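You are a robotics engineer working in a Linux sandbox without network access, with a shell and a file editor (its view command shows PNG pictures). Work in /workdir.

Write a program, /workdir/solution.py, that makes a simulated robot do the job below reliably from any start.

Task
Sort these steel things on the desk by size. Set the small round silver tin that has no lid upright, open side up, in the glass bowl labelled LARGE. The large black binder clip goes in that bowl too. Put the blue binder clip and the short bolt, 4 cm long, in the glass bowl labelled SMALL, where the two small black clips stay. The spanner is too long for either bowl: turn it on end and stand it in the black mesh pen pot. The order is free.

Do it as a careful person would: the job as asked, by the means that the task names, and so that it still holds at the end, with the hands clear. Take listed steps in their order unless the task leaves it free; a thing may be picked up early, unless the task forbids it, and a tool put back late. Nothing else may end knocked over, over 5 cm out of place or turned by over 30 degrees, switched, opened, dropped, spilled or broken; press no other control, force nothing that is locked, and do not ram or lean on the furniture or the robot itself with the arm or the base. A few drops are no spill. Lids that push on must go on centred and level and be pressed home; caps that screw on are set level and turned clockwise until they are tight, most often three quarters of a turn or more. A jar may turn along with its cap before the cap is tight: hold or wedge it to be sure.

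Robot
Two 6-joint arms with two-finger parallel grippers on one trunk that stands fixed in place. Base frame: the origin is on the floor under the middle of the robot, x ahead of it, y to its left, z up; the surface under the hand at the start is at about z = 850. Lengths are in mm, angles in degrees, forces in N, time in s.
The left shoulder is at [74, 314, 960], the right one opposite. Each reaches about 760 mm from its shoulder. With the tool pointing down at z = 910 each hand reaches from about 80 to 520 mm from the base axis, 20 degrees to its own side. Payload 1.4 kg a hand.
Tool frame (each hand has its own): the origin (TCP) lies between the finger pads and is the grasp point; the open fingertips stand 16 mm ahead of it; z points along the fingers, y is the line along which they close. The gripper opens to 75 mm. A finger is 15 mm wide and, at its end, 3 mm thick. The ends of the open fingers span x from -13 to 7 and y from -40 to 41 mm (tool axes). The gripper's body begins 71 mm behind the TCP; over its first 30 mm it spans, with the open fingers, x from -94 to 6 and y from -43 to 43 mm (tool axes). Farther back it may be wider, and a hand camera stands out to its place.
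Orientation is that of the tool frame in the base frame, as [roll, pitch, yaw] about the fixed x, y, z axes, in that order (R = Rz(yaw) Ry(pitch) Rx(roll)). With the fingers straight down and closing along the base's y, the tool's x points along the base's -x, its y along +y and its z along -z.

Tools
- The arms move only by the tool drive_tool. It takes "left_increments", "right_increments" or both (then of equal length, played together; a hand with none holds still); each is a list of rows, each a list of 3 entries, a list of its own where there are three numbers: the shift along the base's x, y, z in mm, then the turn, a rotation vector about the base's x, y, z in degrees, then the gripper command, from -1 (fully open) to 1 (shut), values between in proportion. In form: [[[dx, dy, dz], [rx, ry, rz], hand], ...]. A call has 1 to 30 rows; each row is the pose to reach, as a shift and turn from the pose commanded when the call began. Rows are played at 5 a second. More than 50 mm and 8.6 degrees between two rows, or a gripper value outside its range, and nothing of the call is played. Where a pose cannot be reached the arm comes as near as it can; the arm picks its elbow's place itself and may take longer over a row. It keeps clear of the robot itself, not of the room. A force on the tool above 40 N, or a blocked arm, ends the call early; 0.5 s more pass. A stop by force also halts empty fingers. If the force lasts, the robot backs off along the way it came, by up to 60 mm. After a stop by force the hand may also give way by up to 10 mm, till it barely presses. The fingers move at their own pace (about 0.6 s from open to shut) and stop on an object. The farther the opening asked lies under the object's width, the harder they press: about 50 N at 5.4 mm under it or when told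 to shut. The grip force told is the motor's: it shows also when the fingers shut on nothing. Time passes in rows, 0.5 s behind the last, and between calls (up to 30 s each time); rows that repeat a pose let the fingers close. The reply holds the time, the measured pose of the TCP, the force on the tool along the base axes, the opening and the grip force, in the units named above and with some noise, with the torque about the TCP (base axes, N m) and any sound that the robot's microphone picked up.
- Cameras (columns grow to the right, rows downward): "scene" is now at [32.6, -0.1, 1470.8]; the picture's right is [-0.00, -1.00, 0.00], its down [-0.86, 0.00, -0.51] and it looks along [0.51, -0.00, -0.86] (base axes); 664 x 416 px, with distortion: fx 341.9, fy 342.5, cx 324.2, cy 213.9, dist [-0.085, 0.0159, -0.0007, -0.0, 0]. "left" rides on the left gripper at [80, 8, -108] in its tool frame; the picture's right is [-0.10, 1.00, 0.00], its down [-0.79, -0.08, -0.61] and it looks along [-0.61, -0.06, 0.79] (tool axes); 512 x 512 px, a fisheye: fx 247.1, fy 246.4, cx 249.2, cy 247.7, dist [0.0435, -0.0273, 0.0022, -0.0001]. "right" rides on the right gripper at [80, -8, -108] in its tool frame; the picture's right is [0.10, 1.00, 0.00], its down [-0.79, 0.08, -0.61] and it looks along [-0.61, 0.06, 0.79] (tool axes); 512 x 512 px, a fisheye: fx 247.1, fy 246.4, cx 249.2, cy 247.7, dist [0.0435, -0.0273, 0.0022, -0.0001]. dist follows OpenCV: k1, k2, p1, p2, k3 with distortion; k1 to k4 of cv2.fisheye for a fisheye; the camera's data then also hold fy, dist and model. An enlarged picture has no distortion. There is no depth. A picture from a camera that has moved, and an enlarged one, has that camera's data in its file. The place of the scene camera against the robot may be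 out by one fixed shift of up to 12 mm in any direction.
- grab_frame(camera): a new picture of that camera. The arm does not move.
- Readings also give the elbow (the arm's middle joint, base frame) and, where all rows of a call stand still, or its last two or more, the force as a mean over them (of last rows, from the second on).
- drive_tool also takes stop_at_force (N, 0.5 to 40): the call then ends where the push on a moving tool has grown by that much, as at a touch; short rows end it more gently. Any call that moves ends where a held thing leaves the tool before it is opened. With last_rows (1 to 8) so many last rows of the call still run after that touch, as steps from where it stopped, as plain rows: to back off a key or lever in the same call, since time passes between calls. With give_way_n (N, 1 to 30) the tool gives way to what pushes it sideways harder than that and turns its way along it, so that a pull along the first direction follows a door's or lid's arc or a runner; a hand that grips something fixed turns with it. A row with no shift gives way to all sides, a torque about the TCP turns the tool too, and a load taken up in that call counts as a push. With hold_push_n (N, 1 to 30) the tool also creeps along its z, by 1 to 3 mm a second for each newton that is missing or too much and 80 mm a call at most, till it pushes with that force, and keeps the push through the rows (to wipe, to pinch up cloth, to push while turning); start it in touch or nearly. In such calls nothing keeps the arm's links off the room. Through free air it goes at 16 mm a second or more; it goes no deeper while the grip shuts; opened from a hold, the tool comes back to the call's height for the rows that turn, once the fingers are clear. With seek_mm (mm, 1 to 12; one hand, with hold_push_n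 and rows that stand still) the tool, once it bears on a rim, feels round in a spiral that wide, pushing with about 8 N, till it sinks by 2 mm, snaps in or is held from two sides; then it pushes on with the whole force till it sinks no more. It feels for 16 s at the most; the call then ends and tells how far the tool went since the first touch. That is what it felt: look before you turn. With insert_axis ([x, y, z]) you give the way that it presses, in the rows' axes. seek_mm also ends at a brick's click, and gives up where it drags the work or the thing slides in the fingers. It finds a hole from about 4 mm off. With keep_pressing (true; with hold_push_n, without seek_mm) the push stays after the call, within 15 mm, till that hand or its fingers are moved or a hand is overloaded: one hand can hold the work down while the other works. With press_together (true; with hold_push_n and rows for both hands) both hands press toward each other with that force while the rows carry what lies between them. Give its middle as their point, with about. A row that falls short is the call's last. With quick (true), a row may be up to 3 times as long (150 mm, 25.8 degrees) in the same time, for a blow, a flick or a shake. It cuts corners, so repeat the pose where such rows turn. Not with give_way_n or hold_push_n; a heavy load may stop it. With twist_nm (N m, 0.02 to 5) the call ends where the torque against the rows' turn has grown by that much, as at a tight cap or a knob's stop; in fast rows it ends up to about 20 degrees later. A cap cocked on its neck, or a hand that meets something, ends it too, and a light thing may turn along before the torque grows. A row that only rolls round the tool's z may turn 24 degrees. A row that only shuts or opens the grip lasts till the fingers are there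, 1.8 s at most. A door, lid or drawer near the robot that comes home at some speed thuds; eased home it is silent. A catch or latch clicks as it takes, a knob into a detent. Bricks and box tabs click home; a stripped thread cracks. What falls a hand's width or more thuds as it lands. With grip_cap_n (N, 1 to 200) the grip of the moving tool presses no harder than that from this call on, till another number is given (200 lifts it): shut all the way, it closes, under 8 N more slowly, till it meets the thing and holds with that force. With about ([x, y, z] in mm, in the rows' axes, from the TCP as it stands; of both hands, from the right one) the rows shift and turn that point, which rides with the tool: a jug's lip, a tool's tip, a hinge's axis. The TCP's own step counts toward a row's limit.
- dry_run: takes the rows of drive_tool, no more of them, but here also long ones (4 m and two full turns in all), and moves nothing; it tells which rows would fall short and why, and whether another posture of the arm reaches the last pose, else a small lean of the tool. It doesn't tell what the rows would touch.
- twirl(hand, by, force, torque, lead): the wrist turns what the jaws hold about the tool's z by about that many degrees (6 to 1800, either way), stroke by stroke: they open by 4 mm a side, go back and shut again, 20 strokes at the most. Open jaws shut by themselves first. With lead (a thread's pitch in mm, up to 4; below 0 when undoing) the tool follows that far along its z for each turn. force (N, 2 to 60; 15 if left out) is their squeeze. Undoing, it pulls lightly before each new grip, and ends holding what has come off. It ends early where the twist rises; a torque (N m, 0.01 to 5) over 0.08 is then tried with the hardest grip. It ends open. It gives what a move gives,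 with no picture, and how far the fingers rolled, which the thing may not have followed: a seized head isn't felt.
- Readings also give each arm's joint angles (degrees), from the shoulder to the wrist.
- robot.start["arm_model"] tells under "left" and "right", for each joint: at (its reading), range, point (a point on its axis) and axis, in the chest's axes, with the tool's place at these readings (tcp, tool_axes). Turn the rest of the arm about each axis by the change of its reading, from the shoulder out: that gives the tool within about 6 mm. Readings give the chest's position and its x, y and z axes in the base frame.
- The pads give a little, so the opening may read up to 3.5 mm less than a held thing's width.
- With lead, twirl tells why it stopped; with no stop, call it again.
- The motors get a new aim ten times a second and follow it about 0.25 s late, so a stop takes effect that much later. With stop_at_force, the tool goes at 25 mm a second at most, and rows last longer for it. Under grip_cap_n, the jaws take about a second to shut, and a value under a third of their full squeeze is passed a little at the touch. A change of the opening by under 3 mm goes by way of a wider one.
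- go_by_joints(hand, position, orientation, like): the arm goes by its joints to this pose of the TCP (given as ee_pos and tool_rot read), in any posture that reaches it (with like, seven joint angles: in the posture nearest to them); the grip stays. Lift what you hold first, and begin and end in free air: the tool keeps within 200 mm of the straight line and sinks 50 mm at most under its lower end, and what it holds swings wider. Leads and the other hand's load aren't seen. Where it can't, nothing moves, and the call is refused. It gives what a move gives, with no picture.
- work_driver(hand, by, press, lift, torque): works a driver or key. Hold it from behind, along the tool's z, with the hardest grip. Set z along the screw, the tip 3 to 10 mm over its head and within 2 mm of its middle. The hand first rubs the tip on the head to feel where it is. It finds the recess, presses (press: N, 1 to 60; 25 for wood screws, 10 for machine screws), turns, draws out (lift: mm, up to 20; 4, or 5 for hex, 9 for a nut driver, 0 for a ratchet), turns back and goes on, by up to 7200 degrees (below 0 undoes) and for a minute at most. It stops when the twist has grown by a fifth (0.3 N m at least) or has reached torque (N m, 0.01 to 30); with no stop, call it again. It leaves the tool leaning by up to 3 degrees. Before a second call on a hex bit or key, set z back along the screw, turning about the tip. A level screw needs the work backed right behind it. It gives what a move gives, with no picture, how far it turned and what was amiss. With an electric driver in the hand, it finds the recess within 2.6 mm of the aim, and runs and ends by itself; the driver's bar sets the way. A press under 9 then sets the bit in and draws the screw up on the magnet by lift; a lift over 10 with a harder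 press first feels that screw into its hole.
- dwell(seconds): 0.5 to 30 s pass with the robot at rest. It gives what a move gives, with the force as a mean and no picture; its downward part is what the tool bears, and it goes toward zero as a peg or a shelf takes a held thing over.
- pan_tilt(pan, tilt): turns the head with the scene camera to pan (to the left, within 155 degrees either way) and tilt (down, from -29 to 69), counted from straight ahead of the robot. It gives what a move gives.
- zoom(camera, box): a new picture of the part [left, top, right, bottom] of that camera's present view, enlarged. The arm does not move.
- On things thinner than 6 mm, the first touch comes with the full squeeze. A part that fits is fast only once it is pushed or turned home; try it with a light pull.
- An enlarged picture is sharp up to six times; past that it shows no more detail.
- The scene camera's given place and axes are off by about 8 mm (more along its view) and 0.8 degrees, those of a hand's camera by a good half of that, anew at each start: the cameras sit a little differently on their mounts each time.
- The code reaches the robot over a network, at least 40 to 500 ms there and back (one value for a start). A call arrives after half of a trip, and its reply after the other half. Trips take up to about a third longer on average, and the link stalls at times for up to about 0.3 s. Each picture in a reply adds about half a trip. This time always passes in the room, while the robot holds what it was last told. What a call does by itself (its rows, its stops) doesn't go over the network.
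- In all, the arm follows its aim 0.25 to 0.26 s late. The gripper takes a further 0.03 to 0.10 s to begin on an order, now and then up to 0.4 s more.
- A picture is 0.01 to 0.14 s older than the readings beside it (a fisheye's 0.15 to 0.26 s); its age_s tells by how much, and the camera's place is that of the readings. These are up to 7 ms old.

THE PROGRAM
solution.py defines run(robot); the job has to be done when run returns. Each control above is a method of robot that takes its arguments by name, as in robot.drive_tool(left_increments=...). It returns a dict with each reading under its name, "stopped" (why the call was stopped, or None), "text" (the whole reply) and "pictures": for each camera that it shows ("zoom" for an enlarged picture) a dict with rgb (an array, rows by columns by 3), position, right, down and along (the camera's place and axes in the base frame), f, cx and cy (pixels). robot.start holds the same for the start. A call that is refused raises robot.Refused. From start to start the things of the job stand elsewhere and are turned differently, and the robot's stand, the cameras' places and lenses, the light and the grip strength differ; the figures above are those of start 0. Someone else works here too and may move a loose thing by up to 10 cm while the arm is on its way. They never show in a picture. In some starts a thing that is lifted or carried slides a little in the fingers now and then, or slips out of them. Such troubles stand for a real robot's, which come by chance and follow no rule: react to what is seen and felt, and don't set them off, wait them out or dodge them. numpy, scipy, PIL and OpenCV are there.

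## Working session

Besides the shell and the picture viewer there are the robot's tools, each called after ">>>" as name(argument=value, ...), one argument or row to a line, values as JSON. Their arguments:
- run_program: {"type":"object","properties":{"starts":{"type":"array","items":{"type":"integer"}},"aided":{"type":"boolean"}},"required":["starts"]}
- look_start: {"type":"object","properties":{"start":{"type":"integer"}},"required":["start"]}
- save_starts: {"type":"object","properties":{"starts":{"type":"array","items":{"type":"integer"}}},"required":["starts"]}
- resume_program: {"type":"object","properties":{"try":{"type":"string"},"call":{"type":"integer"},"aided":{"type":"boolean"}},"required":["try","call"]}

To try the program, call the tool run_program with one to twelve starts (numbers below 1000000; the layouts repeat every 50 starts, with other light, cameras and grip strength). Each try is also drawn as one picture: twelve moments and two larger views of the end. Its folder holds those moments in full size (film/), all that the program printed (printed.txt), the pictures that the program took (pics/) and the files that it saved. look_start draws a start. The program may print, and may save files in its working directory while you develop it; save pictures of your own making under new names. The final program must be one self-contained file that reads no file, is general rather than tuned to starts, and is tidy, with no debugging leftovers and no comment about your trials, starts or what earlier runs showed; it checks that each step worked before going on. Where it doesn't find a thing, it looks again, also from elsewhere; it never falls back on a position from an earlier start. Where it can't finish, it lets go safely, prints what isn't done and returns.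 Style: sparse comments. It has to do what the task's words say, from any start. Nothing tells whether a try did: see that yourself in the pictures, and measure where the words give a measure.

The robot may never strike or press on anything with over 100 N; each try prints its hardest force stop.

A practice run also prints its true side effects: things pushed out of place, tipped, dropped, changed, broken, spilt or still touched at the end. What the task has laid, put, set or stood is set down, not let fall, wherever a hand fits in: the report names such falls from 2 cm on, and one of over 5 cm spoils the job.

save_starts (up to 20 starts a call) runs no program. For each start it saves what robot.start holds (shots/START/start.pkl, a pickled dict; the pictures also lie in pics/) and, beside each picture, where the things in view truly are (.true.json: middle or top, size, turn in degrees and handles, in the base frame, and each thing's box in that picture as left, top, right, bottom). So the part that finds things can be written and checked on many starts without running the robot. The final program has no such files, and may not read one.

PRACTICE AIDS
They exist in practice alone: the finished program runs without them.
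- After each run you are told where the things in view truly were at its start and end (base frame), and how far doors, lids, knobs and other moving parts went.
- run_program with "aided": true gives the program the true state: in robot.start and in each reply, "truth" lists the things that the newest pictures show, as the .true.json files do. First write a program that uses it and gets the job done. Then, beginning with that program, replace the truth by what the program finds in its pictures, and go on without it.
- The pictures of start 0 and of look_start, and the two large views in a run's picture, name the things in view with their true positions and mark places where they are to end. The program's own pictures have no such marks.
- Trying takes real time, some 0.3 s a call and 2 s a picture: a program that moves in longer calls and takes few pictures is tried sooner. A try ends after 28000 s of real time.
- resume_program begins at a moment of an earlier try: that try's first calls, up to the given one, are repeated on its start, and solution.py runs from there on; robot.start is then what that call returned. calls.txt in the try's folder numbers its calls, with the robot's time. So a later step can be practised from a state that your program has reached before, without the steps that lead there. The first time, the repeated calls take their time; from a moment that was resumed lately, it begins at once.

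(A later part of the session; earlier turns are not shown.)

```bash
cd /workdir; cat src/p2_vision.py src/p3_desk.py
```

```text
# ---------------------------------------------------------------- vision

class View:
    """A picture with its camera; blind marks the pixels that do not show the room."""

    def __init__(self, picture):
        self.rgb = picture["rgb"]
        self.eye = np.array(picture["position"], float)
        axes = np.column_stack([picture["right"], picture["down"], picture["along"]])
        self.axes = Rotation.from_matrix(axes).as_matrix()
        self.focal = np.array([picture["f"], picture.get("fy", picture["f"])], float)
        self.middle = np.array([picture["cx"], picture["cy"]], float)
        self.lens = np.array(picture.get("dist", np.zeros(5)), float)
        self.fisheye = picture.get("model") == "fisheye"
        self.bright = np.log(self.rgb.mean(2, dtype=np.float32) + 8)
        self.blind = np.zeros(self.bright.shape, np.uint8)
        if self.fisheye:
            inside = np.zeros_like(self.blind)
            fill_hull(inside, np.argwhere(blur(self.bright, 2) > np.log(40))[:, ::-1], 1)
            self.blind[grow(inside == 0, 6)] = 1

    def moved(self, error, pivot=None):
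        """The same picture with its camera shifted by error[:3] and turned by error[3:]."""
        pivot = self.eye if pivot is None else pivot
        other, rotation = copy.copy(self), turn(error[3:])
        other.eye, other.axes = pivot + error[:3] + rotation @ (self.eye - pivot), rotation @ self.axes
        return other

    def project(self, points):
        local, k = (points - self.eye) @ self.axes, self.lens
        if self.fisheye:
            radius = np.hypot(local[..., 0], local[..., 1]) + 1e-9
            angle = np.arctan2(radius, local[..., 2])
            a2 = np.minimum(angle, 1.25) ** 2
            flat = local[..., :2] * (angle * (1 + a2 * (k[0] + a2 * (k[1] + a2 * (k[2] + a2 * k[3])))) / radius)[..., None]
        else:
            flat = local[..., :2] / np.maximum(local[..., 2:], 1e-3)
            if k.any():
                r2 = np.minimum((flat ** 2).sum(-1, keepdims=True), 2.5)
                flat = flat * (1 + r2 * (k[0] + r2 * k[1]) + 2 * (flat @ k[3:1:-1])[..., None]) + r2 * k[3:1:-1]
        return flat * self.focal + self.middle

    def hide(self, hulls, margin):
        mask = np.zeros_like(self.blind)
        for points in hulls:
            dense = np.vstack([points, (points[:, None] + points[None]).reshape(-1, 3) / 2])
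            dense = dense[unit(dense - self.eye) @ self.axes[:, 2] > 0.2]
            if len(dense):
                fill_hull(mask, self.project(dense), 1)
        self.blind = self.blind | grow(mask, margin)

    def shows(self, pixels):
        return map_coordinates(self.blind, [pixels[..., 1], pixels[..., 0]], order=0, cval=1) == 0

    def flatten(self, grid, height=DESK):
        """The picture laid onto a level plane, and where that is valid."""
        points = grid.points(height)
        pixels = self.project(points).astype(np.float32)
        shrink = grid.step * self.focal[0] / np.linalg.norm(points.mean((0, 1)) - self.eye)
        source = self.rgb.astype(np.float32)
        rgb = cv2.remap(blur(source, 0.35 * shrink) if shrink > 1.3 else source, pixels, None, cv2.INTER_LINEAR)
        valid = cv2.remap(self.blind, pixels, None, cv2.INTER_NEAREST, borderValue=1) == 0
        return rgb, ~grow(~valid, 1) & (unit(points - self.eye)[..., 2] < -0.2)


def smooth_over(image, weight, sigma):
    """A wide blur that leaves out the pixels without weight."""
    size, shrink = weight.shape[::-1], max(1.0, sigma / 3)
    small = tuple(max(2, int(n / shrink)) for n in size)
    stack = np.dstack([image * (weight[..., None] if image.ndim == 3 else weight), weight]).astype(np.float32)
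    stack = blur(cv2.resize(stack, small, interpolation=cv2.INTER_AREA), sigma / shrink)
    mean = image[weight > 0].mean(0) if weight.any() else 0
    result = cv2.resize((stack[..., :-1] + 1e-3 * mean) / (stack[..., -1:] + 1e-3), size, interpolation=cv2.INTER_LINEAR)
    return result.astype(np.float32)


def edge_field(image, floor):
    """Edge strength and direction, the same for light on dark as for dark on light."""
    gx, gy = (cv2.Sobel(image, cv2.CV_32F, *order, scale=0.125) for order in ((1, 0), (0, 1)))
    return np.dstack([gx * gx - gy * gy, 2 * gx * gy]) / (gx * gx + gy * gy + floor ** 2)[..., None]


class Plan:
    """A top view that tells how each pixel stands out from the wood around it."""

    def __init__(self, grid, rgb, valid, eye):
        self.grid, self.rgb, self.valid, self.eye = grid, rgb, valid, eye
        log = np.log(rgb + 6)
        self.bright = log.mean(2)
        tone = np.dstack([self.bright, blur(log[..., 2] - log[..., 0], 0.6 / grid.step),
                          blur(log[..., 0] - log[..., 1], 0.6 / grid.step)])
        warm = valid & (tone[..., 1] <= np.percentile(tone[valid][:, 1], 60)) if valid.any() else ~valid
        wood = np.median(tone[warm], 0)
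        for limit in (0.13, 0.08, 0.07):
            off = np.abs(tone - wood)
            wood = smooth_over(tone, valid & (off[..., 0] < 0.45) & (off[..., 1:].max(2) < limit), 14 / grid.step)
        light, cool, red = np.moveaxis(tone - wood, 2, 0)
        dark = np.clip((-light - 0.4) / 0.35, 0, 1)
        grey = np.maximum(np.clip((cool - 0.05) / 0.1, 0, 1), np.clip((light - 0.15) / 0.15, 0, 1))
        blue = np.clip((tone[..., 1] - 0.2) / 0.3, 0, 1) * np.clip((cool - 0.5) / 0.2, 0, 1)
        self.layers = {"dark": dark * (1 - blue), "blue": blue, "pink": np.clip((red - 0.2) / 0.1, 0, 1),
                       "steel": grey * (1 - blue) * np.clip((light + 1.2) / 0.3, 0, 1)}
        self.layers["any"] = np.maximum.reduce([dark, grey, self.layers["pink"]])

    def exclude(self, hulls, margin):
        self.valid = self.valid & ~grow(self.grid.cover(cast(h, self.eye) for h in hulls), margin / self.grid.step)


def stencil(thing, eye, step):
    """Masks of how the thing looks from eye on a raster centred on it."""
    shape = SHAPES[thing.kind]
    flat = [[cast(thing.placed(points), eye) for points in group]
            for group in (shape.parts, shape.wires, shape.faces, shape.holes)]
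    reach = np.abs(np.vstack(sum(flat, []))[:, :2] - thing.at[:2]).max(0) + 9
    grid = Grid.around(thing.at, reach, step)
    body, face, hole = (grid.cover(flat[k]) for k in (0, 2, 3))
    wire = np.zeros(grid.shape, np.uint8)
    cv2.polylines(wire, [np.round(grid.cells(w) * 16).astype(np.int32) for w in flat[1]], False, 1,
                  max(1, round(1.2 / step)), shift=4)
    wire = (wire > 0) & ~body
    beside = cv2.distanceTransform(np.uint8(~body), cv2.DIST_L2, 3) * step * ~(grow(wire, 2 / step) | hole)
    border, margin = (beside > 1.2) & (beside < 3.6), (beside >= 3.6) & (beside < 8)
    edges = edge_field(blur((body * 1.0 + face).astype(np.float32), max(0.7, 0.6 / step)), 0.15 * step) * ~hole[..., None]
    return body & ~hole, border, margin, wire, edges.astype(np.float32)


def match(plan, kind, centre, shift, yaws):
    """The best fit of a thing's outline within shift of centre, over the given headings."""
    grid, shape = plan.grid, SHAPES[kind]
    slant = np.linalg.norm((centre - plan.eye)[:2]) / (plan.eye[2] - DESK - shape.height)
    reach = int((1.15 * shape.reach + (slant + 0.6) * shape.height + shift + 12) / grid.step)
    middle = np.rint(grid.cells(centre)).astype(int)
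    window = np.float32([[1, 0, reach - middle[0]], [0, 1, reach - middle[1]]])

    def crop(image):
        return cv2.warpAffine(np.float32(image), window, (2 * reach + 1,) * 2, flags=cv2.INTER_NEAREST)

    valid = crop(plan.valid)
    colour, anything = crop(plan.layers[shape.colour]) * valid, crop(plan.layers["any"]) * valid
    edges = edge_field(blur(crop(plan.bright), max(0.7, 0.5 / grid.step)), 0.04 * grid.step)
    edges = np.float32(edges * ~grow(valid == 0, 2)[..., None])
    span, best = int(np.ceil(shift / grid.step)), Thing(kind, centre, 0.0, -1.0)

    def total(image, mask):
        rows, columns = mask.shape[0] // 2 + span, mask.shape[1] // 2 + span
        part = image[reach - rows:reach + rows + 1, reach - columns:reach + columns + 1]
        return cv2.matchTemplate(part, np.float32(mask), cv2.TM_CCORR)

    for yaw in yaws:
        body, border, margin, wire, outline = stencil(Thing(kind, grid.place(middle), yaw), plan.eye, grid.step)
        if max(body.shape) // 2 + span > reach:
            continue
        seen = total(valid, body) / body.sum()
        score = total(colour, body) / body.sum() + total(edges, outline) / np.linalg.norm(outline, axis=2).sum()
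        score /= np.maximum(seen, 0.7)
        for layer, ring in ((colour, border), (anything, margin)):
            score -= total(layer, ring) / np.maximum(total(valid, ring), 0.3 * ring.sum())
        if wire.any():
            score += 0.4 * total(anything + 0.3 * (1 - valid), wire) / wire.sum() - 0.25
        _, top, _, cell = cv2.minMaxLoc(score / 2)
        if top > best.score:
            best = Thing(kind, grid.place(middle + np.array(cell) - span), yaw, top)
            best.seen = seen[cell[1], cell[0]]
    return best


def headings(kind, around=0.0, span=180.0, fineness=1.0):
    if kind == "tin":
        return [0.0]
    step = fineness * 150 / SHAPES[kind].reach
    count = int(np.ceil(span / step))
    return around + np.arange(-count, count + (span < 180)) * span / count


def search(plan, kind, back):
    """Likely places of a thing in a plan, up to x = back."""
    shape, step = SHAPES[kind], plan.grid.step
    area = stencil(Thing(kind, DESK * UP), 1e4 * UP, 1.0)[0].sum()
    mask = ((plan.layers[shape.colour] > 0.5) & plan.valid).astype(np.uint8)
    count, _, stats, _ = cv2.connectedComponentsWithStats(cv2.morphologyEx(mask, cv2.MORPH_CLOSE, np.ones((5, 5))))
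    found = []
    for left, top, width, height, size in stats[1:]:
        centre = plan.grid.place([left + width / 2, top + height / 2])
        if 0.2 * area < size * step ** 2 < area + 4500 and max(width, height) * step < 300 and centre[0] < back:
            spare = max(width, height) * step / 2 - (shape.reach if kind == "spanner" else 0)
            found.append(match(plan, kind, centre, abs(spare) + 12, headings(kind, fineness=2)))
    return found


def rim_points(view, vessel, reach, count=90):
    """Where the dark line of a rim lies: model points, pixels, normals, and the share in view."""
    radius, height, width = RIMS[vessel.kind]
    points = circle(vessel.at + height * UP, radius, count)
    pixels = view.project(points)
    tangent = unit(np.roll(pixels, -1, 0) - np.roll(pixels, 1, 0))
    normal = tangent[:, ::-1] * [1, -1]
    scale = view.focal[0] / np.linalg.norm(points.mean(0) - view.eye)
    line, reach = max(width * scale, 1.6), max(reach * scale, 1.5)
    flank = int(round(2 * line))
    offsets = np.arange(-int(2 * reach) - flank - 1, int(2 * reach) + flank + 2) / 2
    probes = pixels[:, None] + offsets[:, None] * normal[:, None]
    profile = np.mean([map_coordinates(view.bright, np.moveaxis(probes + k * tangent[:, None], 2, 0)[::-1],
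                                       order=1, mode="nearest") for k in (-1, 0, 1)], 0)
    profile = gaussian_filter1d(profile, line / 2, axis=1)
    before, after = profile[:, :-2 * flank], profile[:, 2 * flank:]
    depth = 0.6 * np.minimum(before, after) + 0.2 * (before + after) - profile[:, flank:-flank]
    peak = depth[:, 1:-1].argmax(1) + 1
    a, b, c = (depth[np.arange(count), peak + k] for k in (-1, 0, 1))
    offset = offsets[flank + peak] + 0.25 * np.clip((a - c) / (a - 2 * b + c - 1e-9), -1, 1)
    visible = view.shows(probes[:, [0, len(offsets) // 2, -1]]).all(1) & (view.eye[2] > points[0, 2] + 10)
    good = visible & (b > 0.12) & (b >= np.maximum(a, c))
    return points[good], (pixels + offset[:, None] * normal)[good], normal[good] / scale, visible.mean()


def fit_rim(view, vessel, reaches=(8, 4, 2, 2)):
    """The vessel moved onto its rim in the picture; its score is the share of the visible rim found."""
    vessel = Thing(vessel.kind, vessel.at)
    for reach in reaches:
        points, pixels, normals, vessel.seen = rim_points(view, vessel, reach)
        if len(points) < 10:
            vessel.score = 0.0
            return vessel
        centre = vessel.at + RIMS[vessel.kind][1] * UP

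        def misfit(x):
            moved = points + [x[0], x[1], 0] + (points - centre) * x[2] / 50
            return np.append(((view.project(moved) - pixels) * normals).sum(1), x * [0.02, 0.02, 0.5])

        fit = least_squares(misfit, np.zeros(3), loss="cauchy", f_scale=reach / 4)
        vessel.at = vessel.at + [*fit.x[:2], 0]
        vessel.score = (np.abs(fit.fun[:-3]) < 1.2).sum() / (90 * vessel.seen)
    return vessel


def find_rims(plan, kind, count):
    """Candidate places of a kind of vessel, from the round dark lines in a plan."""
    radius, height, width = RIMS[kind]
    step, zoom = plan.grid.step, (plan.eye[2] - DESK) / (plan.eye[2] - DESK - height)
    size = 2 * int(width * zoom / step) + 3
    lines = np.minimum(cv2.morphologyEx(plan.bright, cv2.MORPH_BLACKHAT, np.ones((size, size))), 0.5) * plan.valid
    rows, columns = np.indices((2 * int((radius * zoom + 14) / step) + 1,) * 2)
    distance = np.hypot(rows - rows.mean(), columns - columns.mean()) * step
    votes = np.full(lines.shape, -1, np.float32)
    for stretch in (0.955, 0.97, 0.985, 1.0, 1.015, 1.03, 1.045):
        off = distance - radius * zoom * stretch
        ring, outside = np.abs(off) < 1.2, np.abs(off - 6) < 1.5
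        votes = np.maximum(votes, cv2.filter2D(lines, -1, (ring / ring.sum() - outside / outside.sum()).astype(np.float32)))
    found = []
    for _ in range(count):
        cell = cv2.minMaxLoc(votes)[3]
        cv2.circle(votes, cell, int(25 / step), -1, -1)
        found.append(Thing(kind, cast(plan.grid.place(cell), plan.eye, DESK + height) - height * UP))
    return found


def grain(bright, mask, scale):
    """Band-passed brightness with its contrast evened out."""
    mask = mask.astype(np.float32)
    near, far = (blur(bright * mask, s) / (blur(mask, s) + 1e-4) for s in (scale, 3.5 * scale))
    detail = (near - far) * mask
    return detail / np.sqrt(blur(detail * detail, 4 * scale) + 0.006 ** 2)


def stitch(tiles):
    """Joins enlarged pictures of one camera into a single view that looks straight down."""
    grid, total, weight = Grid((240, -640), (840, 640), 0.7), 0, 0
    for tile in tiles:
        rgb, valid = tile.flatten(grid)
        share = np.minimum(cv2.distanceTransform(valid.astype(np.uint8), cv2.DIST_L2, 3), 40) ** 2
        total, weight = total + rgb * share[..., None], weight + share
    eye = tiles[0].eye
    focal, (column, row) = (eye[2] - DESK) / grid.step, grid.cells(eye)
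    view = View({"rgb": total / (weight[..., None] + 1e-6), "position": eye, "right": (1, 0, 0), "down": (0, -1, 0),
                 "along": (0, 0, -1), "f": focal, "fy": -focal, "cx": column, "cy": row})
    view.blind[weight == 0] = 1
    return view


def level(view, vessels):
    """The error in the camera's height and tilt, from the known sizes of the rims."""
    x = np.zeros(3 + 2 * len(vessels))

    def unpack(x):
        return np.array([0, 0, x[0], x[1], x[2], 0]), np.pad(x[3:].reshape(-1, 2), ((0, 0), (0, 1)))

    for reach in (5, 3, 2, 1.5):
        error, shifts = unpack(x)
        rims = [rim_points(view.moved(error), Thing(v.kind, v.at + shift), reach, 180) for v, shift in zip(vessels, shifts)]

        def misfit(trial):
            error, moved = unpack(trial)
            camera = view.moved(error)
            parts = [((camera.project(points + shift) - pixels) * normals).sum(1)
                     for (points, pixels, normals, _), shift in zip(rims, moved - shifts)]
            return np.concatenate(parts + [trial[:3] * [0.01, 0.15, 0.15]])

        x = least_squares(misfit, x, loss="cauchy", f_scale=reach / 5).x
    return unpack(x)[0]


def front_edge(plan, vessels):
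    """The line x = offset + slope * y of the desk's front edge."""
    points = plan.grid.points()
    x, y = points[0, :, 0], points[:, 0, 1]
    step = gaussian_filter1d(plan.bright, 1.5 / plan.grid.step, axis=1, order=1)
    step *= ~grow(~plan.valid, 8) & (x < min(v.at[0] for v in vessels) - 50)
    rows, best = np.flatnonzero(np.abs(y) < 400)[::4], (-1.0, 0.0, 0.0)
    for slope in np.linspace(-0.06, 0.06, 41):
        columns = np.rint(np.arange(len(x)) + slope * y[rows, None] / plan.grid.step).astype(int)
        profile = np.median(step[rows[:, None], np.clip(columns, 0, len(x) - 1)], 0)
        best = max(best, (profile.max(), x[profile.argmax()], slope))
    return best[1:]


class Atlas:
    """The desk as the scene camera sees it, against which the hand cameras are placed."""

    def __init__(self, plan, depth, vessels):
        self.plan, self.vessels, self.bright = plan, vessels, blur(plan.bright, 0.8)
        self.usable = plan.valid & (depth > -8) & (plan.grid.points()[..., 0] < max(v.at[0] for v in vessels) + 50)
        self.bare = self.usable & ~grow((blur(plan.layers["any"], 1.0) > 0.4) & (depth > 8), 5)

    def overlay(self, view, step, known):
        """The map and the picture on one raster, and where each is fit for comparing."""
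        centre = view.eye + view.axes[:, 2] * [80, 80, 0]
        grid = Grid.around(centre, min(300, 2 * (view.eye[2] - DESK)), step)
        points = grid.points()
        rgb, seen = view.flatten(grid)
        seen &= (unit(points - view.eye)[..., 2] < -0.42) & (rgb.min(2) < 250)
        cells = self.plan.grid.cells(points).astype(np.float32)
        for mask, eye in ((seen, view.eye), (known := cv2.remap(known * np.uint8(1), cells, None, 0) > 0, self.plan.eye)):
            mask &= ~grow(grid.cover(cast(hull, eye) for v in self.vessels for hull in v.hulls()), 6 / step)
        return points, cv2.remap(self.bright, cells, None, cv2.INTER_LINEAR), known, np.log(rgb + 6).mean(2), seen

    def locate(self, views, shift=60, step=4):
        """The views, each shifted to where it fits the map best, the best first."""
        fits, span = [], int(shift / step)
        for view in views:
            _, mapped, known, pictured, seen = self.overlay(view, step, self.usable)
            a, b = np.pad(grain(mapped, known, 1.2), span), grain(pictured, seen, 1.2)
            overlap = cv2.matchTemplate(np.pad(known, span).astype(np.float32), seen.astype(np.float32), cv2.TM_CCORR)
            _, top, _, cell = cv2.minMaxLoc(cv2.matchTemplate(a, b, cv2.TM_CCORR) / np.sqrt(overlap + 500))
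            fits.append((top, view.moved(np.pad((np.array(cell) - span) * float(step), (0, 4)))))
        return [view for _, view in sorted(fits, key=lambda fit: -fit[0])]

    def register(self, view, step=2):
        """The view moved onto the map by wood grain and rims, the information on its pose, and the fit."""
        for scale, reach in ((4, 6), (3, 5), (2, 4), (1.4, 3), (1, 2), (1, 1.5), (1, 1.5)):
            points, mapped, known, pictured, seen = self.overlay(view, step, self.usable if scale > 1.5 else self.bare)
            both = known & seen
            a, b = grain(mapped, both, scale), grain(pictured, both, scale)
            inner = ~grow(~both, 1)
            if inner.sum() < 800:
                return view, None, 0.0
            rays = points[inner] - view.eye
            motion = np.concatenate([np.broadcast_to(np.eye(3), (len(rays), 3, 3)),
                                     np.radians(np.cross(np.eye(3), rays[:, None]))], 1)
            motion = motion[..., :2] - motion[..., 2:] * (rays[:, :2] / rays[:, 2:])[:, None]
            slope = (motion @ np.dstack(np.gradient((a + b) / (2 * step))[::-1])[inner][..., None])[..., 0]
            weight = 1 / (1 + 4 * blur((b - a) ** 2, 3 * scale)[inner]) ** 2 / (1.8 * scale ** 2)
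            rims = [rim_points(view, vessel, reach, 60)[:3] for vessel in self.vessels]
            rim, pixels, normals = (np.vstack(part) for part in zip(*rims))
            off = [((view.moved(e).project(rim) - pixels) * normals).sum(1) for e in np.eye(7, 6, -1) * 0.01]
            slope = np.vstack([slope, (np.column_stack(off[1:]) - off[0][:, None]) / 0.01])
            weight = np.append(weight, 1.5 / (1 + (3 * off[0] / reach) ** 2))
            information = slope.T @ (slope * weight[:, None]) + 0.01 * np.eye(6)
            view = view.moved(np.linalg.solve(information, slope.T @ (weight * np.append((b - a)[inner], -off[0]))))
        return view, information, np.corrcoef(a[inner], b[inner])[0, 1]


# ---------------------------------------------------------------- the desk

LEAST_FIT = {"tin": 0.42, "large clip": 0.42, "blue clip": 0.35, "spanner": 0.3, "bolt": 0.22}


class Desk:
    """What is known of the desk: its map, the vessels, the loose things and the clutter."""

    def __init__(self, robot):
        self.robot, self.error = robot, None
        self.grid = Grid((260, -620), (820, 620), 1.0)
        self.vessels, self.things, self.clutter = {}, {}, []
        self.edge = self.whole = self.view = self.atlas = None

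    def obstacles(self):
        return [*self.vessels.values(), *self.things.values(), *self.clutter]

    def depth(self, points):
        return points[..., 0] - self.edge[0] - self.edge[1] * points[..., 1]

    def enlarge(self, point, half_angle):
        """An enlarged picture of the scene camera around a point."""
        half = half_angle * self.whole.focal[0] * np.array([1, 0.625])
        middle = np.clip(self.whole.project(np.array(point, float)), half, np.array(self.whole.blind.shape[::-1]) - half)
        box = [int(value) for value in (*(middle - half), *(middle + half))]
        return View(self.robot.zoom(camera="scene", box=box)["pictures"]["zoom"])

    def plan(self, view, grid, hidden=()):
        """A top view of the desk alone, without what the given things cover."""
        rgb, valid = view.flatten(grid)
        covered = grid.cover(cast(hull, view.eye) for thing in hidden for hull in thing.hulls())
        return Plan(grid, rgb, valid & (self.depth(grid.points()) > 1.5) & ~grow(covered, 1.5 / grid.step), view.eye)

    def measure(self, view, guess, shift, span):
        """A thing's place and heading, within shift and span of a guess."""
        hidden = [thing for thing in (*self.vessels.values(), *self.things.values()) if thing.kind != guess.kind]
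        reach = guess.reach + shift + 2 * guess.height + 25
        for step, fineness in ((1.0, 1.0), (0.5, 0.25)):
            plan = self.plan(view, Grid.around(guess.at, reach, step), hidden)
            guess = match(plan, guess.kind, guess.at, shift, headings(guess.kind, guess.yaw, span, fineness))
            shift, span = 2.5, 200 / guess.reach
        return guess

    def find_vessels(self, view):
        plan, found = Plan(self.grid, *view.flatten(self.grid), view.eye), []
        for kind, count, least in (("bowl", 2, 0.55), ("pot", 1, 0.4)):
            fits = sorted((fit_rim(view, rim) for rim in find_rims(plan, kind, count + 2)), key=lambda v: -v.score)
            fits = [v for k, v in enumerate(fits) if v.score > least and v.seen > 0.5
                    and all(np.linalg.norm(v.at - other.at) > 60 for other in fits[:k])]
            if len(fits) < count:
                raise Setback(f"a {kind} was not found")
            found += fits[:count]
        return found

    def contents(self, view, bowl):
        """A plan of a bowl's floor, and masks of the colours that lie on it."""
        grid = Grid.around(bowl.at, 80, 0.5)
        rgb, valid = view.flatten(grid, DESK + 11)
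        plan = Plan(grid, rgb, valid, view.eye)
        rim = np.zeros(grid.shape, np.uint8)
        line = cast(circle(bowl.at + RIMS["bowl"][1] * UP, RIMS["bowl"][0], 90), view.eye, DESK + 11)
        width = 6 * (view.eye[2] - DESK - 11) / (view.eye[2] - DESK - RIMS["bowl"][1])
        cv2.polylines(rim, [np.rint(grid.cells(line)).astype(np.int32)], True, 1, int(width / grid.step))
        label = cv2.morphologyEx(np.uint8(plan.layers["pink"] > 0.5), cv2.MORPH_CLOSE, np.ones((13, 13)))
        plan.valid = valid & (rim == 0) & ~grow(label, 2) & grid.cover([circle(bowl.at, 39)])
        return plan, {colour: (plan.layers[colour] > 0.5) & plan.valid for colour in ("dark", "blue", "steel")}

    def find_things(self, view, kinds):
        """Searches a view for the given kinds, on the part of the desk in front of and beside the vessels."""
        plan = self.plan(view, self.grid, [*self.vessels.values(), *self.things.values()])
        back = max(vessel.at[0] for vessel in self.vessels.values()) + 90
        for kind in sorted(kinds, key=list(LEAST_FIT).index):
            fits = [thing for thing in search(plan, kind, back) if thing.score > LEAST_FIT[kind]]
            note("search", kind, [(f.at[:2].round().tolist(), round(f.score, 2)) for f in fits])  #D
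            if fits:
                best = max(fits, key=lambda thing: thing.score - np.linalg.norm(thing.at - self.vessels["pot"].at) / 3000)
                self.things[kind] = self.measure(view, best, 4, 10)
                plan.exclude(self.things[kind].hulls(), 3)
        return plan

    def survey(self):
        """Maps the desk anew; the arms have to be out of the way."""
        if self.whole is None:
            self.robot.pan_tilt(pan=0, tilt=53)
            self.robot.dwell(seconds=0.5)
            self.whole = View(self.robot.grab_frame(camera="scene")["pictures"]["scene"])
        view = stitch([self.enlarge((x, y, DESK), 0.27) for x in (400, 600) for y in (-330, 0, 330)])
        if self.error is None:
            self.error = level(view, self.find_vessels(view))
        self.view = view = view.moved(self.error)
        vessels = self.find_vessels(view)
        right, left = sorted(vessels[:2], key=lambda bowl: bowl.at[1])
        self.vessels, self.things = {"left": left, "right": right, "pot": vessels[2]}, {}
        plan = Plan(self.grid, *view.flatten(self.grid), view.eye)
        self.edge = self.edge or front_edge(plan, vessels)
        self.atlas = Atlas(plan, self.depth(self.grid.points()), vessels)
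        plan = self.find_things(view, SHAPES)
        plan.exclude([hull for thing in (*vessels, *self.things.values()) for hull in thing.hulls()], 8)
        odd = (plan.layers["any"] > 0.5) & plan.valid & (self.depth(self.grid.points()) > 6)
        self.clutter = [Heap(self.grid, cv2.morphologyEx(np.uint8(odd), cv2.MORPH_OPEN, np.ones((4, 4))) > 0, 45)]
```

```bash
cd /workdir; cat src/p4_arm.py
```

```text
# ---------------------------------------------------------------- the arms

# joint zeros (6), base shift (3), camera shift (3) and turn (3), give of four joints per N m
SPREAD = np.array([1.5, 1.5, 1.5, 4, 1.5, 4, 15, 15, 10, 5, 5, 5, 0.6, 0.6, 0.6, 0.08, 0.1, 0.3, 0.6])
TYPICAL = np.concatenate([np.zeros(15), [0.1, 0.15, 0.4, 0.8]])
LINK_MASSES = (1.5, 1.0, 0.45, 0.4, 0.75)
SINGULAR = np.array([0, 0, 10, 0, 12, 0])


class Arm:
    """One arm. Poses are true poses on the map; joint angles are as the motors read them."""

    def __init__(self, robot, side, desk):
        self.robot, self.side, self.desk = robot, side, desk
        self.sign = 1 if side == "left" else -1
        self.chain = Chain(robot.start["arm_model"][side], np.array(robot.start["chest position"]))
        self.read(robot.start)
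        self.aim, self.opening, self.load, self.parked = self.q, STROKE, None, False
        camera, (p, R) = View(robot.start["pictures"][side]), self.reported
        self.mount = R.T @ (camera.eye - p), R.T @ camera.axes
        self.fit, self.sightings, self.tips = TYPICAL.copy(), [], None

    def read(self, reply):
        self.reported = (np.array(reply[f"{self.side}_ee_pos"]),
                         Rotation.from_euler("xyz", reply[f"{self.side}_tool_rot"], degrees=True).as_matrix())
        self.q = self.chain.inverse(*self.reported, np.array(reply[f"{self.side}_joint angles"])[JOINTS])[0][0]
        self.width = reply[f"{self.side}_width"]

    # kinematics

    def offsets(self, q, fit):
        """How far the joints truly stand from their readings."""
        tcp, tool, pivots, axes = self.chain.forward(q)
        centres = [(pivots[:, 1] + pivots[:, 2]) / 2, (pivots[:, 2] + pivots[:, 3]) / 2, pivots[:, 3], pivots[:, 4],
                   (pivots[:, 5] + tcp) / 2 - 20 * tool[:, :, 0]]
        torque = np.zeros((len(tcp), 6))
        for link, (mass, centre) in enumerate(zip(LINK_MASSES, centres), 2):
            moment = np.cross(centre[:, None] - pivots[:, :link], -UP) * mass * 9.81e-3
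            torque[:, :link] += (moment * axes[:, :link]).sum(2)
        return fit[:6] + torque * np.pad(fit[15:], 1)

    def poses(self, q, fit=None):
        fit = self.fit if fit is None else fit
        p, R = self.chain.forward(q + self.offsets(q, fit))[:2]
        return p + fit[6:9], R

    def pose(self):
        return [part[0] for part in self.poses(self.q)]

    def camera_mount(self, fit):
        return self.mount[0] + fit[9:12], turn(fit[12:15]) @ self.mount[1]

    def solve(self, p, R, seed=None, weight=4.0):
        """Joint angles for true poses, and how many degrees each keeps from the limits (below 0: out of reach)."""
        limits = self.chain.limits + self.offsets(self.q, self.fit).T + [1.5, -1.5]
        q, short = self.chain.inverse(p - self.fit[6:9], R, seed, limits, weight)
        q = q - self.offsets(q - self.fit[:6], self.fit)
        spare = (np.minimum(q - self.chain.limits[:, 0], self.chain.limits[:, 1] - q) - SINGULAR).min(1)
        return q, np.where(short < 0.5, spare, -short)

    def holding(self):
        return -5 < self.width - self.load.width < 6

    def body(self):
        points = hand_points(round(self.width))
        return points if self.load is None else np.vstack([points, self.load.points])

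    # motion

    def play(self, path, **options):
        """Sends joint aims as rows."""
        self.parked = False
        path = np.clip(np.atleast_2d(path), *(self.chain.limits + [0.5, -0.5]).T)
        for first in range(0, len(path), 28):
            part = path[first:first + 28]
            p, R = self.chain.forward(np.vstack([self.aim, part]))[:2]
            rows = [[(p[k] - p[0]).tolist(), turn_between(R[k], R[0]).tolist(), 1 - 2 * self.opening / STROKE]
                    for k in range(1, len(p))]
            reply = self.robot.drive_tool(**{f"{self.side}_increments": rows}, **options)
            self.read(reply)
            trouble = reply["stopped"] or next((key for key in reply if "out of reach" in key), None)
            self.aim = self.q if trouble else part[-1]
            if trouble:
                raise Setback(f"the {self.side} arm stopped: {trouble}")

    def follow(self, path, pace=1.0):
        """Moves the aim through a joint path at an even speed, easing in and out."""
        path = np.vstack([self.aim, path])
        path = np.vstack([np.linspace(a, b, int(np.abs(b - a).max()) + 2)[1:] for a, b in zip(path[:-1], path[1:])])
        path = np.vstack([self.aim, path])
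        p, R = self.chain.forward(path)[:2]
        lengths = np.maximum.reduce([np.linalg.norm(np.diff(p, axis=0), axis=1) / 36, np.abs(np.diff(path, axis=0)).max(1) / 7,
                                     np.linalg.norm(turn_between(R[1:], R[:-1]), axis=1) / 7])
        clock = np.append(0, np.cumsum(lengths + 1e-9)) / pace
        count = int(clock[-1] + 0.5) + 1 + 2 * (clock[-1] > 2)
        speed = np.minimum(np.minimum(np.arange(count), np.arange(count)[::-1]) * 0.3 + 0.4, 1)
        moments = np.cumsum(speed) / speed.sum() * clock[-1]
        self.play(np.column_stack([np.interp(moments, clock, joint) for joint in path.T]))

    def column(self, q, top):
        """The joint path straight up from a posture; where a joint runs out, the hand leans."""
        p, R = (part[0] for part in self.poses(q))
        heights = np.arange(top - p[2], 0, -15)[::-1]
        if not len(heights):
            return q[None]
        return np.vstack([q, self.solve(p + heights[:, None] * UP, R, q, 0.3)[0]])

    def rise(self, height, pace=0.5):
        self.follow(self.column(self.q, self.pose()[0][2] + height), pace)

    def climb(self, top):
        """Rises straight up out of a tight place, in steps that are corrected sideways."""
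        p, R = self.pose()
        for step in (6, 10, 14):
            self.steer(np.append(p[:2], min(self.pose()[0][2] + step, top)), R)
        self.rise(max(top - self.pose()[0][2], 0.0))

    def back_off(self, distance):
        p, R = self.pose()
        self.follow(self.solve(p - np.outer(np.arange(10, distance + 1, 10), R[:, 2]), R, self.q, 1.0)[0] + self.aim - self.q, 0.3)

    def route(self, goal):
        """Up, across and down, no higher than it takes to stay well clear of everything."""
        ends, body = self.poses(np.array([self.q, goal]))[0][:, 2], self.body()
        least = 112 if self.load is None and np.abs(goal - self.q).max() > 12 else 30
        for top in (0, *(ends.max() + np.array([0, 20, 40, 65, 90, 120, 160, 200]))):
            up, down = self.column(self.q, top), self.column(goal, top)[::-1]
            across = np.linspace(up[-1], down[0], int(np.abs(down[0] - up[-1]).max() / 1.5) + 2)
            points = carried(body, *self.poses(across))
            if clearance(points, self.desk.obstacles()).min() > 22 and points[..., 2].min() > DESK + least:
                return up, across, down
        raise Setback(f"the {self.side} arm found no free way")

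    def travel(self, goal):
        up, across, down = self.route(goal)
        pace = 1.0 if self.load is None else 0.7
        if len(up) > 1:
            self.follow(up, 0.7 * pace)
        self.follow(across, pace)
        if len(down) > 1:
            self.follow(down + (self.aim - self.q) / 2, 0.6 * pace)

    def steer(self, p, R, gain=1.0):
        """Moves the aim by what the hand still lacks of a pose."""
        self.follow(self.aim + gain * (self.solve(p, R, self.q, 1.0)[0] - self.q), 0.4)

    def settle(self, p, R):
        """Brings the hand over a point; its height matters little."""
        for _ in range(5):
            at, now = self.pose()
            if np.linalg.norm((p - at)[:2]) < 1.5 and np.linalg.norm(turn_between(R, now)) < 2.5:
                break
            self.steer(np.append(p[:2], at[2]), R)

    def lower(self, p, R, slow=8.0):
        """Sinks straight down to a pose, or until the hand meets something; tells how far above it that was."""
        pressed, sinking = 0.0, False
        for _ in range(60):
            left = self.pose()[0][2] - p[2]
            if left < 0.8 or pressed > (3.5 if sinking else 14):
                break
            step = min(max(0.6 * (left - slow), 2.0), 15, max(left, 1.2)) if pressed < 1 or not sinking else 2.0
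            self.steer(p + (left - step) * UP, R)
            sunk = left - (self.pose()[0][2] - p[2])
            sinking = sinking or sunk > 0.7
            pressed = pressed + step - sunk if sunk < 0.3 * step else 0.0
            note("   lower", round(step, 1), round(sunk, 1), (self.pose()[0] - p).round(1), turn_between(self.pose()[1], R).round(1), level=2)  #D
        return self.pose()[0][2] - p[2]

    def open(self, opening):
        if self.opening != opening:
            self.opening = opening
            self.play(self.aim)

    def shut(self, force):
        self.opening = 0.0
        self.play([self.aim] * 4, grip_cap_n=force)

    def park(self):
        if self.parked:
            return
        if not self.desk.vessels:
            self.rise(max(0.0, DESK + 170 - self.pose()[0][2]), 0.8)
        goal = self.solve(np.array([272, 512 * self.sign, DESK + 170]), attitude(45 * self.sign, 15))[0][0]
        self.travel(goal)
        self.parked = True

    # sight

    def place_camera(self, view, q, fit):
        (p,), (R,) = self.poses(q, fit)
        eye, axes = self.camera_mount(fit)
        other = copy.copy(view)
        other.eye, other.axes = p + R @ eye, R @ axes
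        return other

    def picture(self):
        """A picture of the hand camera at its best known place, with the hand masked out."""
        self.read(self.robot.dwell(seconds=0.5))
        view = View(self.robot.grab_frame(camera=self.side)["pictures"][self.side])
        R = view.axes @ self.mount[1].T
        q = self.chain.inverse(view.eye - R @ self.mount[0], R, self.q)[0][0]
        view = self.place_camera(view, q, self.fit)
        hulls = hand_hulls(self.width) + ([] if self.load is None else self.load.hulls)
        view.hide([carried(hull, *self.poses(q))[0] for hull in hulls], 8 if self.tips is not None else 16)
        view.q = q
        return view

    def look(self):
        """A picture registered on the map; each one that fits refines the arm's calibration."""
        view, atlas = self.picture(), self.desk.atlas
        placed, information, quality = atlas.register(view) if len(self.sightings) > 1 else (view, None, 0.0)
        if quality < 0.5 and len(self.sightings) < 4:
            errors = combinations((-4.5, 0, 4.5, 9), (-9, -4.5, 0, 4.5, 9)).T / (1 + len(self.sightings))
            guesses = [self.place_camera(view, view.q + [0, 0, 0, bend, 0, twist], self.fit) for bend, twist in errors]
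            for guess in atlas.locate(guesses)[:4]:
                placed, information, quality = max((placed, information, quality), atlas.register(guess), key=lambda r: r[2])
                if quality > 0.55:
                    break
        note("  look", self.side, round(quality, 2), (placed.eye - view.eye).round(1), turn_between(placed.axes, view.axes).round(1))  #D
        if quality < 0.45:
            return view
        spread = 4 * np.linalg.inv(information) + np.diag([0.5] * 3 + [0.15] * 3) ** 2
        self.sightings.append((view.q, placed.eye, placed.axes, np.linalg.cholesky(np.linalg.inv(spread)).T))
        self.refit()
        return placed

    def refit(self):
        q, eyes, axes, weights = (np.array(part) for part in zip(*self.sightings))
        weights[-1] *= 1.5

        def misfit(x):
            fit = TYPICAL + x * SPREAD
            (p, R), (eye, mount) = self.poses(q, fit), self.camera_mount(fit)
            errors = np.hstack([p + R @ eye - eyes, turn_between(R @ mount, axes)])
            parts = [(weights @ errors[..., None]).ravel(), x]
            if self.tips is not None:
                view, pixels, points = self.tips
                view.eye, view.axes = eye, mount
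                parts.append((view.project(points) - pixels).ravel() / 1.5)
            return np.concatenate(parts)

        result = least_squares(misfit, (self.fit - TYPICAL) / SPREAD, loss="soft_l1", f_scale=2.5)
        self.fit = TYPICAL + result.x * SPREAD
        note("  refit", len(q), round(result.cost), self.fit.round(1), level=2)  #D

    def find_tips(self, views):
        """The fingertips are where the part that stays dark in all pictures ends."""
        view = copy.copy(views[0])
        view.eye, view.axes = self.camera_mount(self.fit)
        lightest = np.max([v.bright - np.percentile(v.bright, 80) for v in views], 0)
        points, pixels = FINGERTIP + np.outer([-1, 1], [0, self.width / 2 + 1.5, 0]), []
        for column, row in np.rint(view.project(points)).astype(int):
            window = cv2.resize(lightest[row - 25:row + 35, column - 25:column + 25], None, fx=4, fy=4)
            _, labels = cv2.connectedComponents(np.uint8(window < np.percentile(window, (4, 70)).mean()))
            cells = np.argwhere(labels == np.bincount(labels[-1], minlength=2)[1:].argmax() + 1)
            if not len(cells) or cells[0, 0] == 0:
                return
            pixels.append((cells[cells[:, 0] < cells[0, 0] + 6].mean(0)[::-1] - 1.5) / 4 + [column - 25, row - 25])
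        note("  tips", (np.array(pixels) - view.project(points)).round(1).tolist())  #D
        self.tips = view, np.array(pixels), points
        self.refit()

    def viewpoint(self, target, height, yaws, margin=22.0):
        """A posture from which the camera sees a place from as straight above as can be."""
        yaw, pitch, roll, dx, dy = combinations(yaws, (0, 12, 24, 36), (-25, 0, 25), (-180, -130, -90, -55, -25, 0),
                                                (-100, -50, 0, 50, 100))
        R, (eye, axes) = attitude(yaw, pitch, roll), self.camera_mount(self.fit)
        offset = np.column_stack([dx, dy, np.full_like(dx, height)])
        p = target + offset - R @ eye
        sight = np.einsum("nij,ni->nj", R @ axes, -unit(offset))
        cost = np.hypot(dx, dy) + 0.4 * np.abs(roll) + 300 * np.maximum(np.abs(sight[:, 0]) - 0.4, 0)
        cost += 400 * np.maximum(np.abs(sight[:, 1] + 0.42) - 0.12, 0)
        for batch in np.array_split(np.argsort(cost), len(cost) // 150):
            q, spare = self.solve(p[batch], R[batch])
            points = carried(self.body(), p[batch], R[batch])
            lowered = points - np.float32(max(margin - 22, 0) * UP)
            good = (spare > 4) & (clearance(lowered, self.desk.obstacles()) > 22) & (lowered[..., 2].min(1) > DESK + 35)
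            if good.any():
                return q[good.argmax()]
        return None

    def calibrate(self):
        """Looks at the desk from several postures until the arm's errors are known."""
        vessels = sorted((vessel.at for vessel in self.desk.vessels.values()), key=lambda at: -self.sign * at[1])
        near, middle, views = vessels[0], vessels[1], []
        stations = [((near + middle) / 2 - [70, 0, 0], 260, 0), (near - [70, 0, 0], 250, -80), (middle - [60, 0, 0], 240, 70),
                    (near - [20, 0, 0], 170, 0), (near - [130, 0, 0], 190, 75), (middle - [130, 0, 0], 200, -40),
                    (near - [100, 0, 0], 260, 30), (middle - [100, 0, 0], 270, 0)]
        for target, height, twist in stations:
            ahead = target - self.chain.pivots[0]
            yaw = np.degrees(np.arctan2(ahead[1], ahead[0])) + self.sign * twist
            q = self.viewpoint(target, height, yaw + np.array([-12, 0, 12]), 22 if self.sightings else 50)
            if q is not None:
                self.travel(q)
                views.append(self.look())
            if len(self.sightings) >= 5:
                break
        if len(self.sightings) < 3:
            raise Setback(f"the {self.side} arm could not be calibrated")
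        self.find_tips(views)
```

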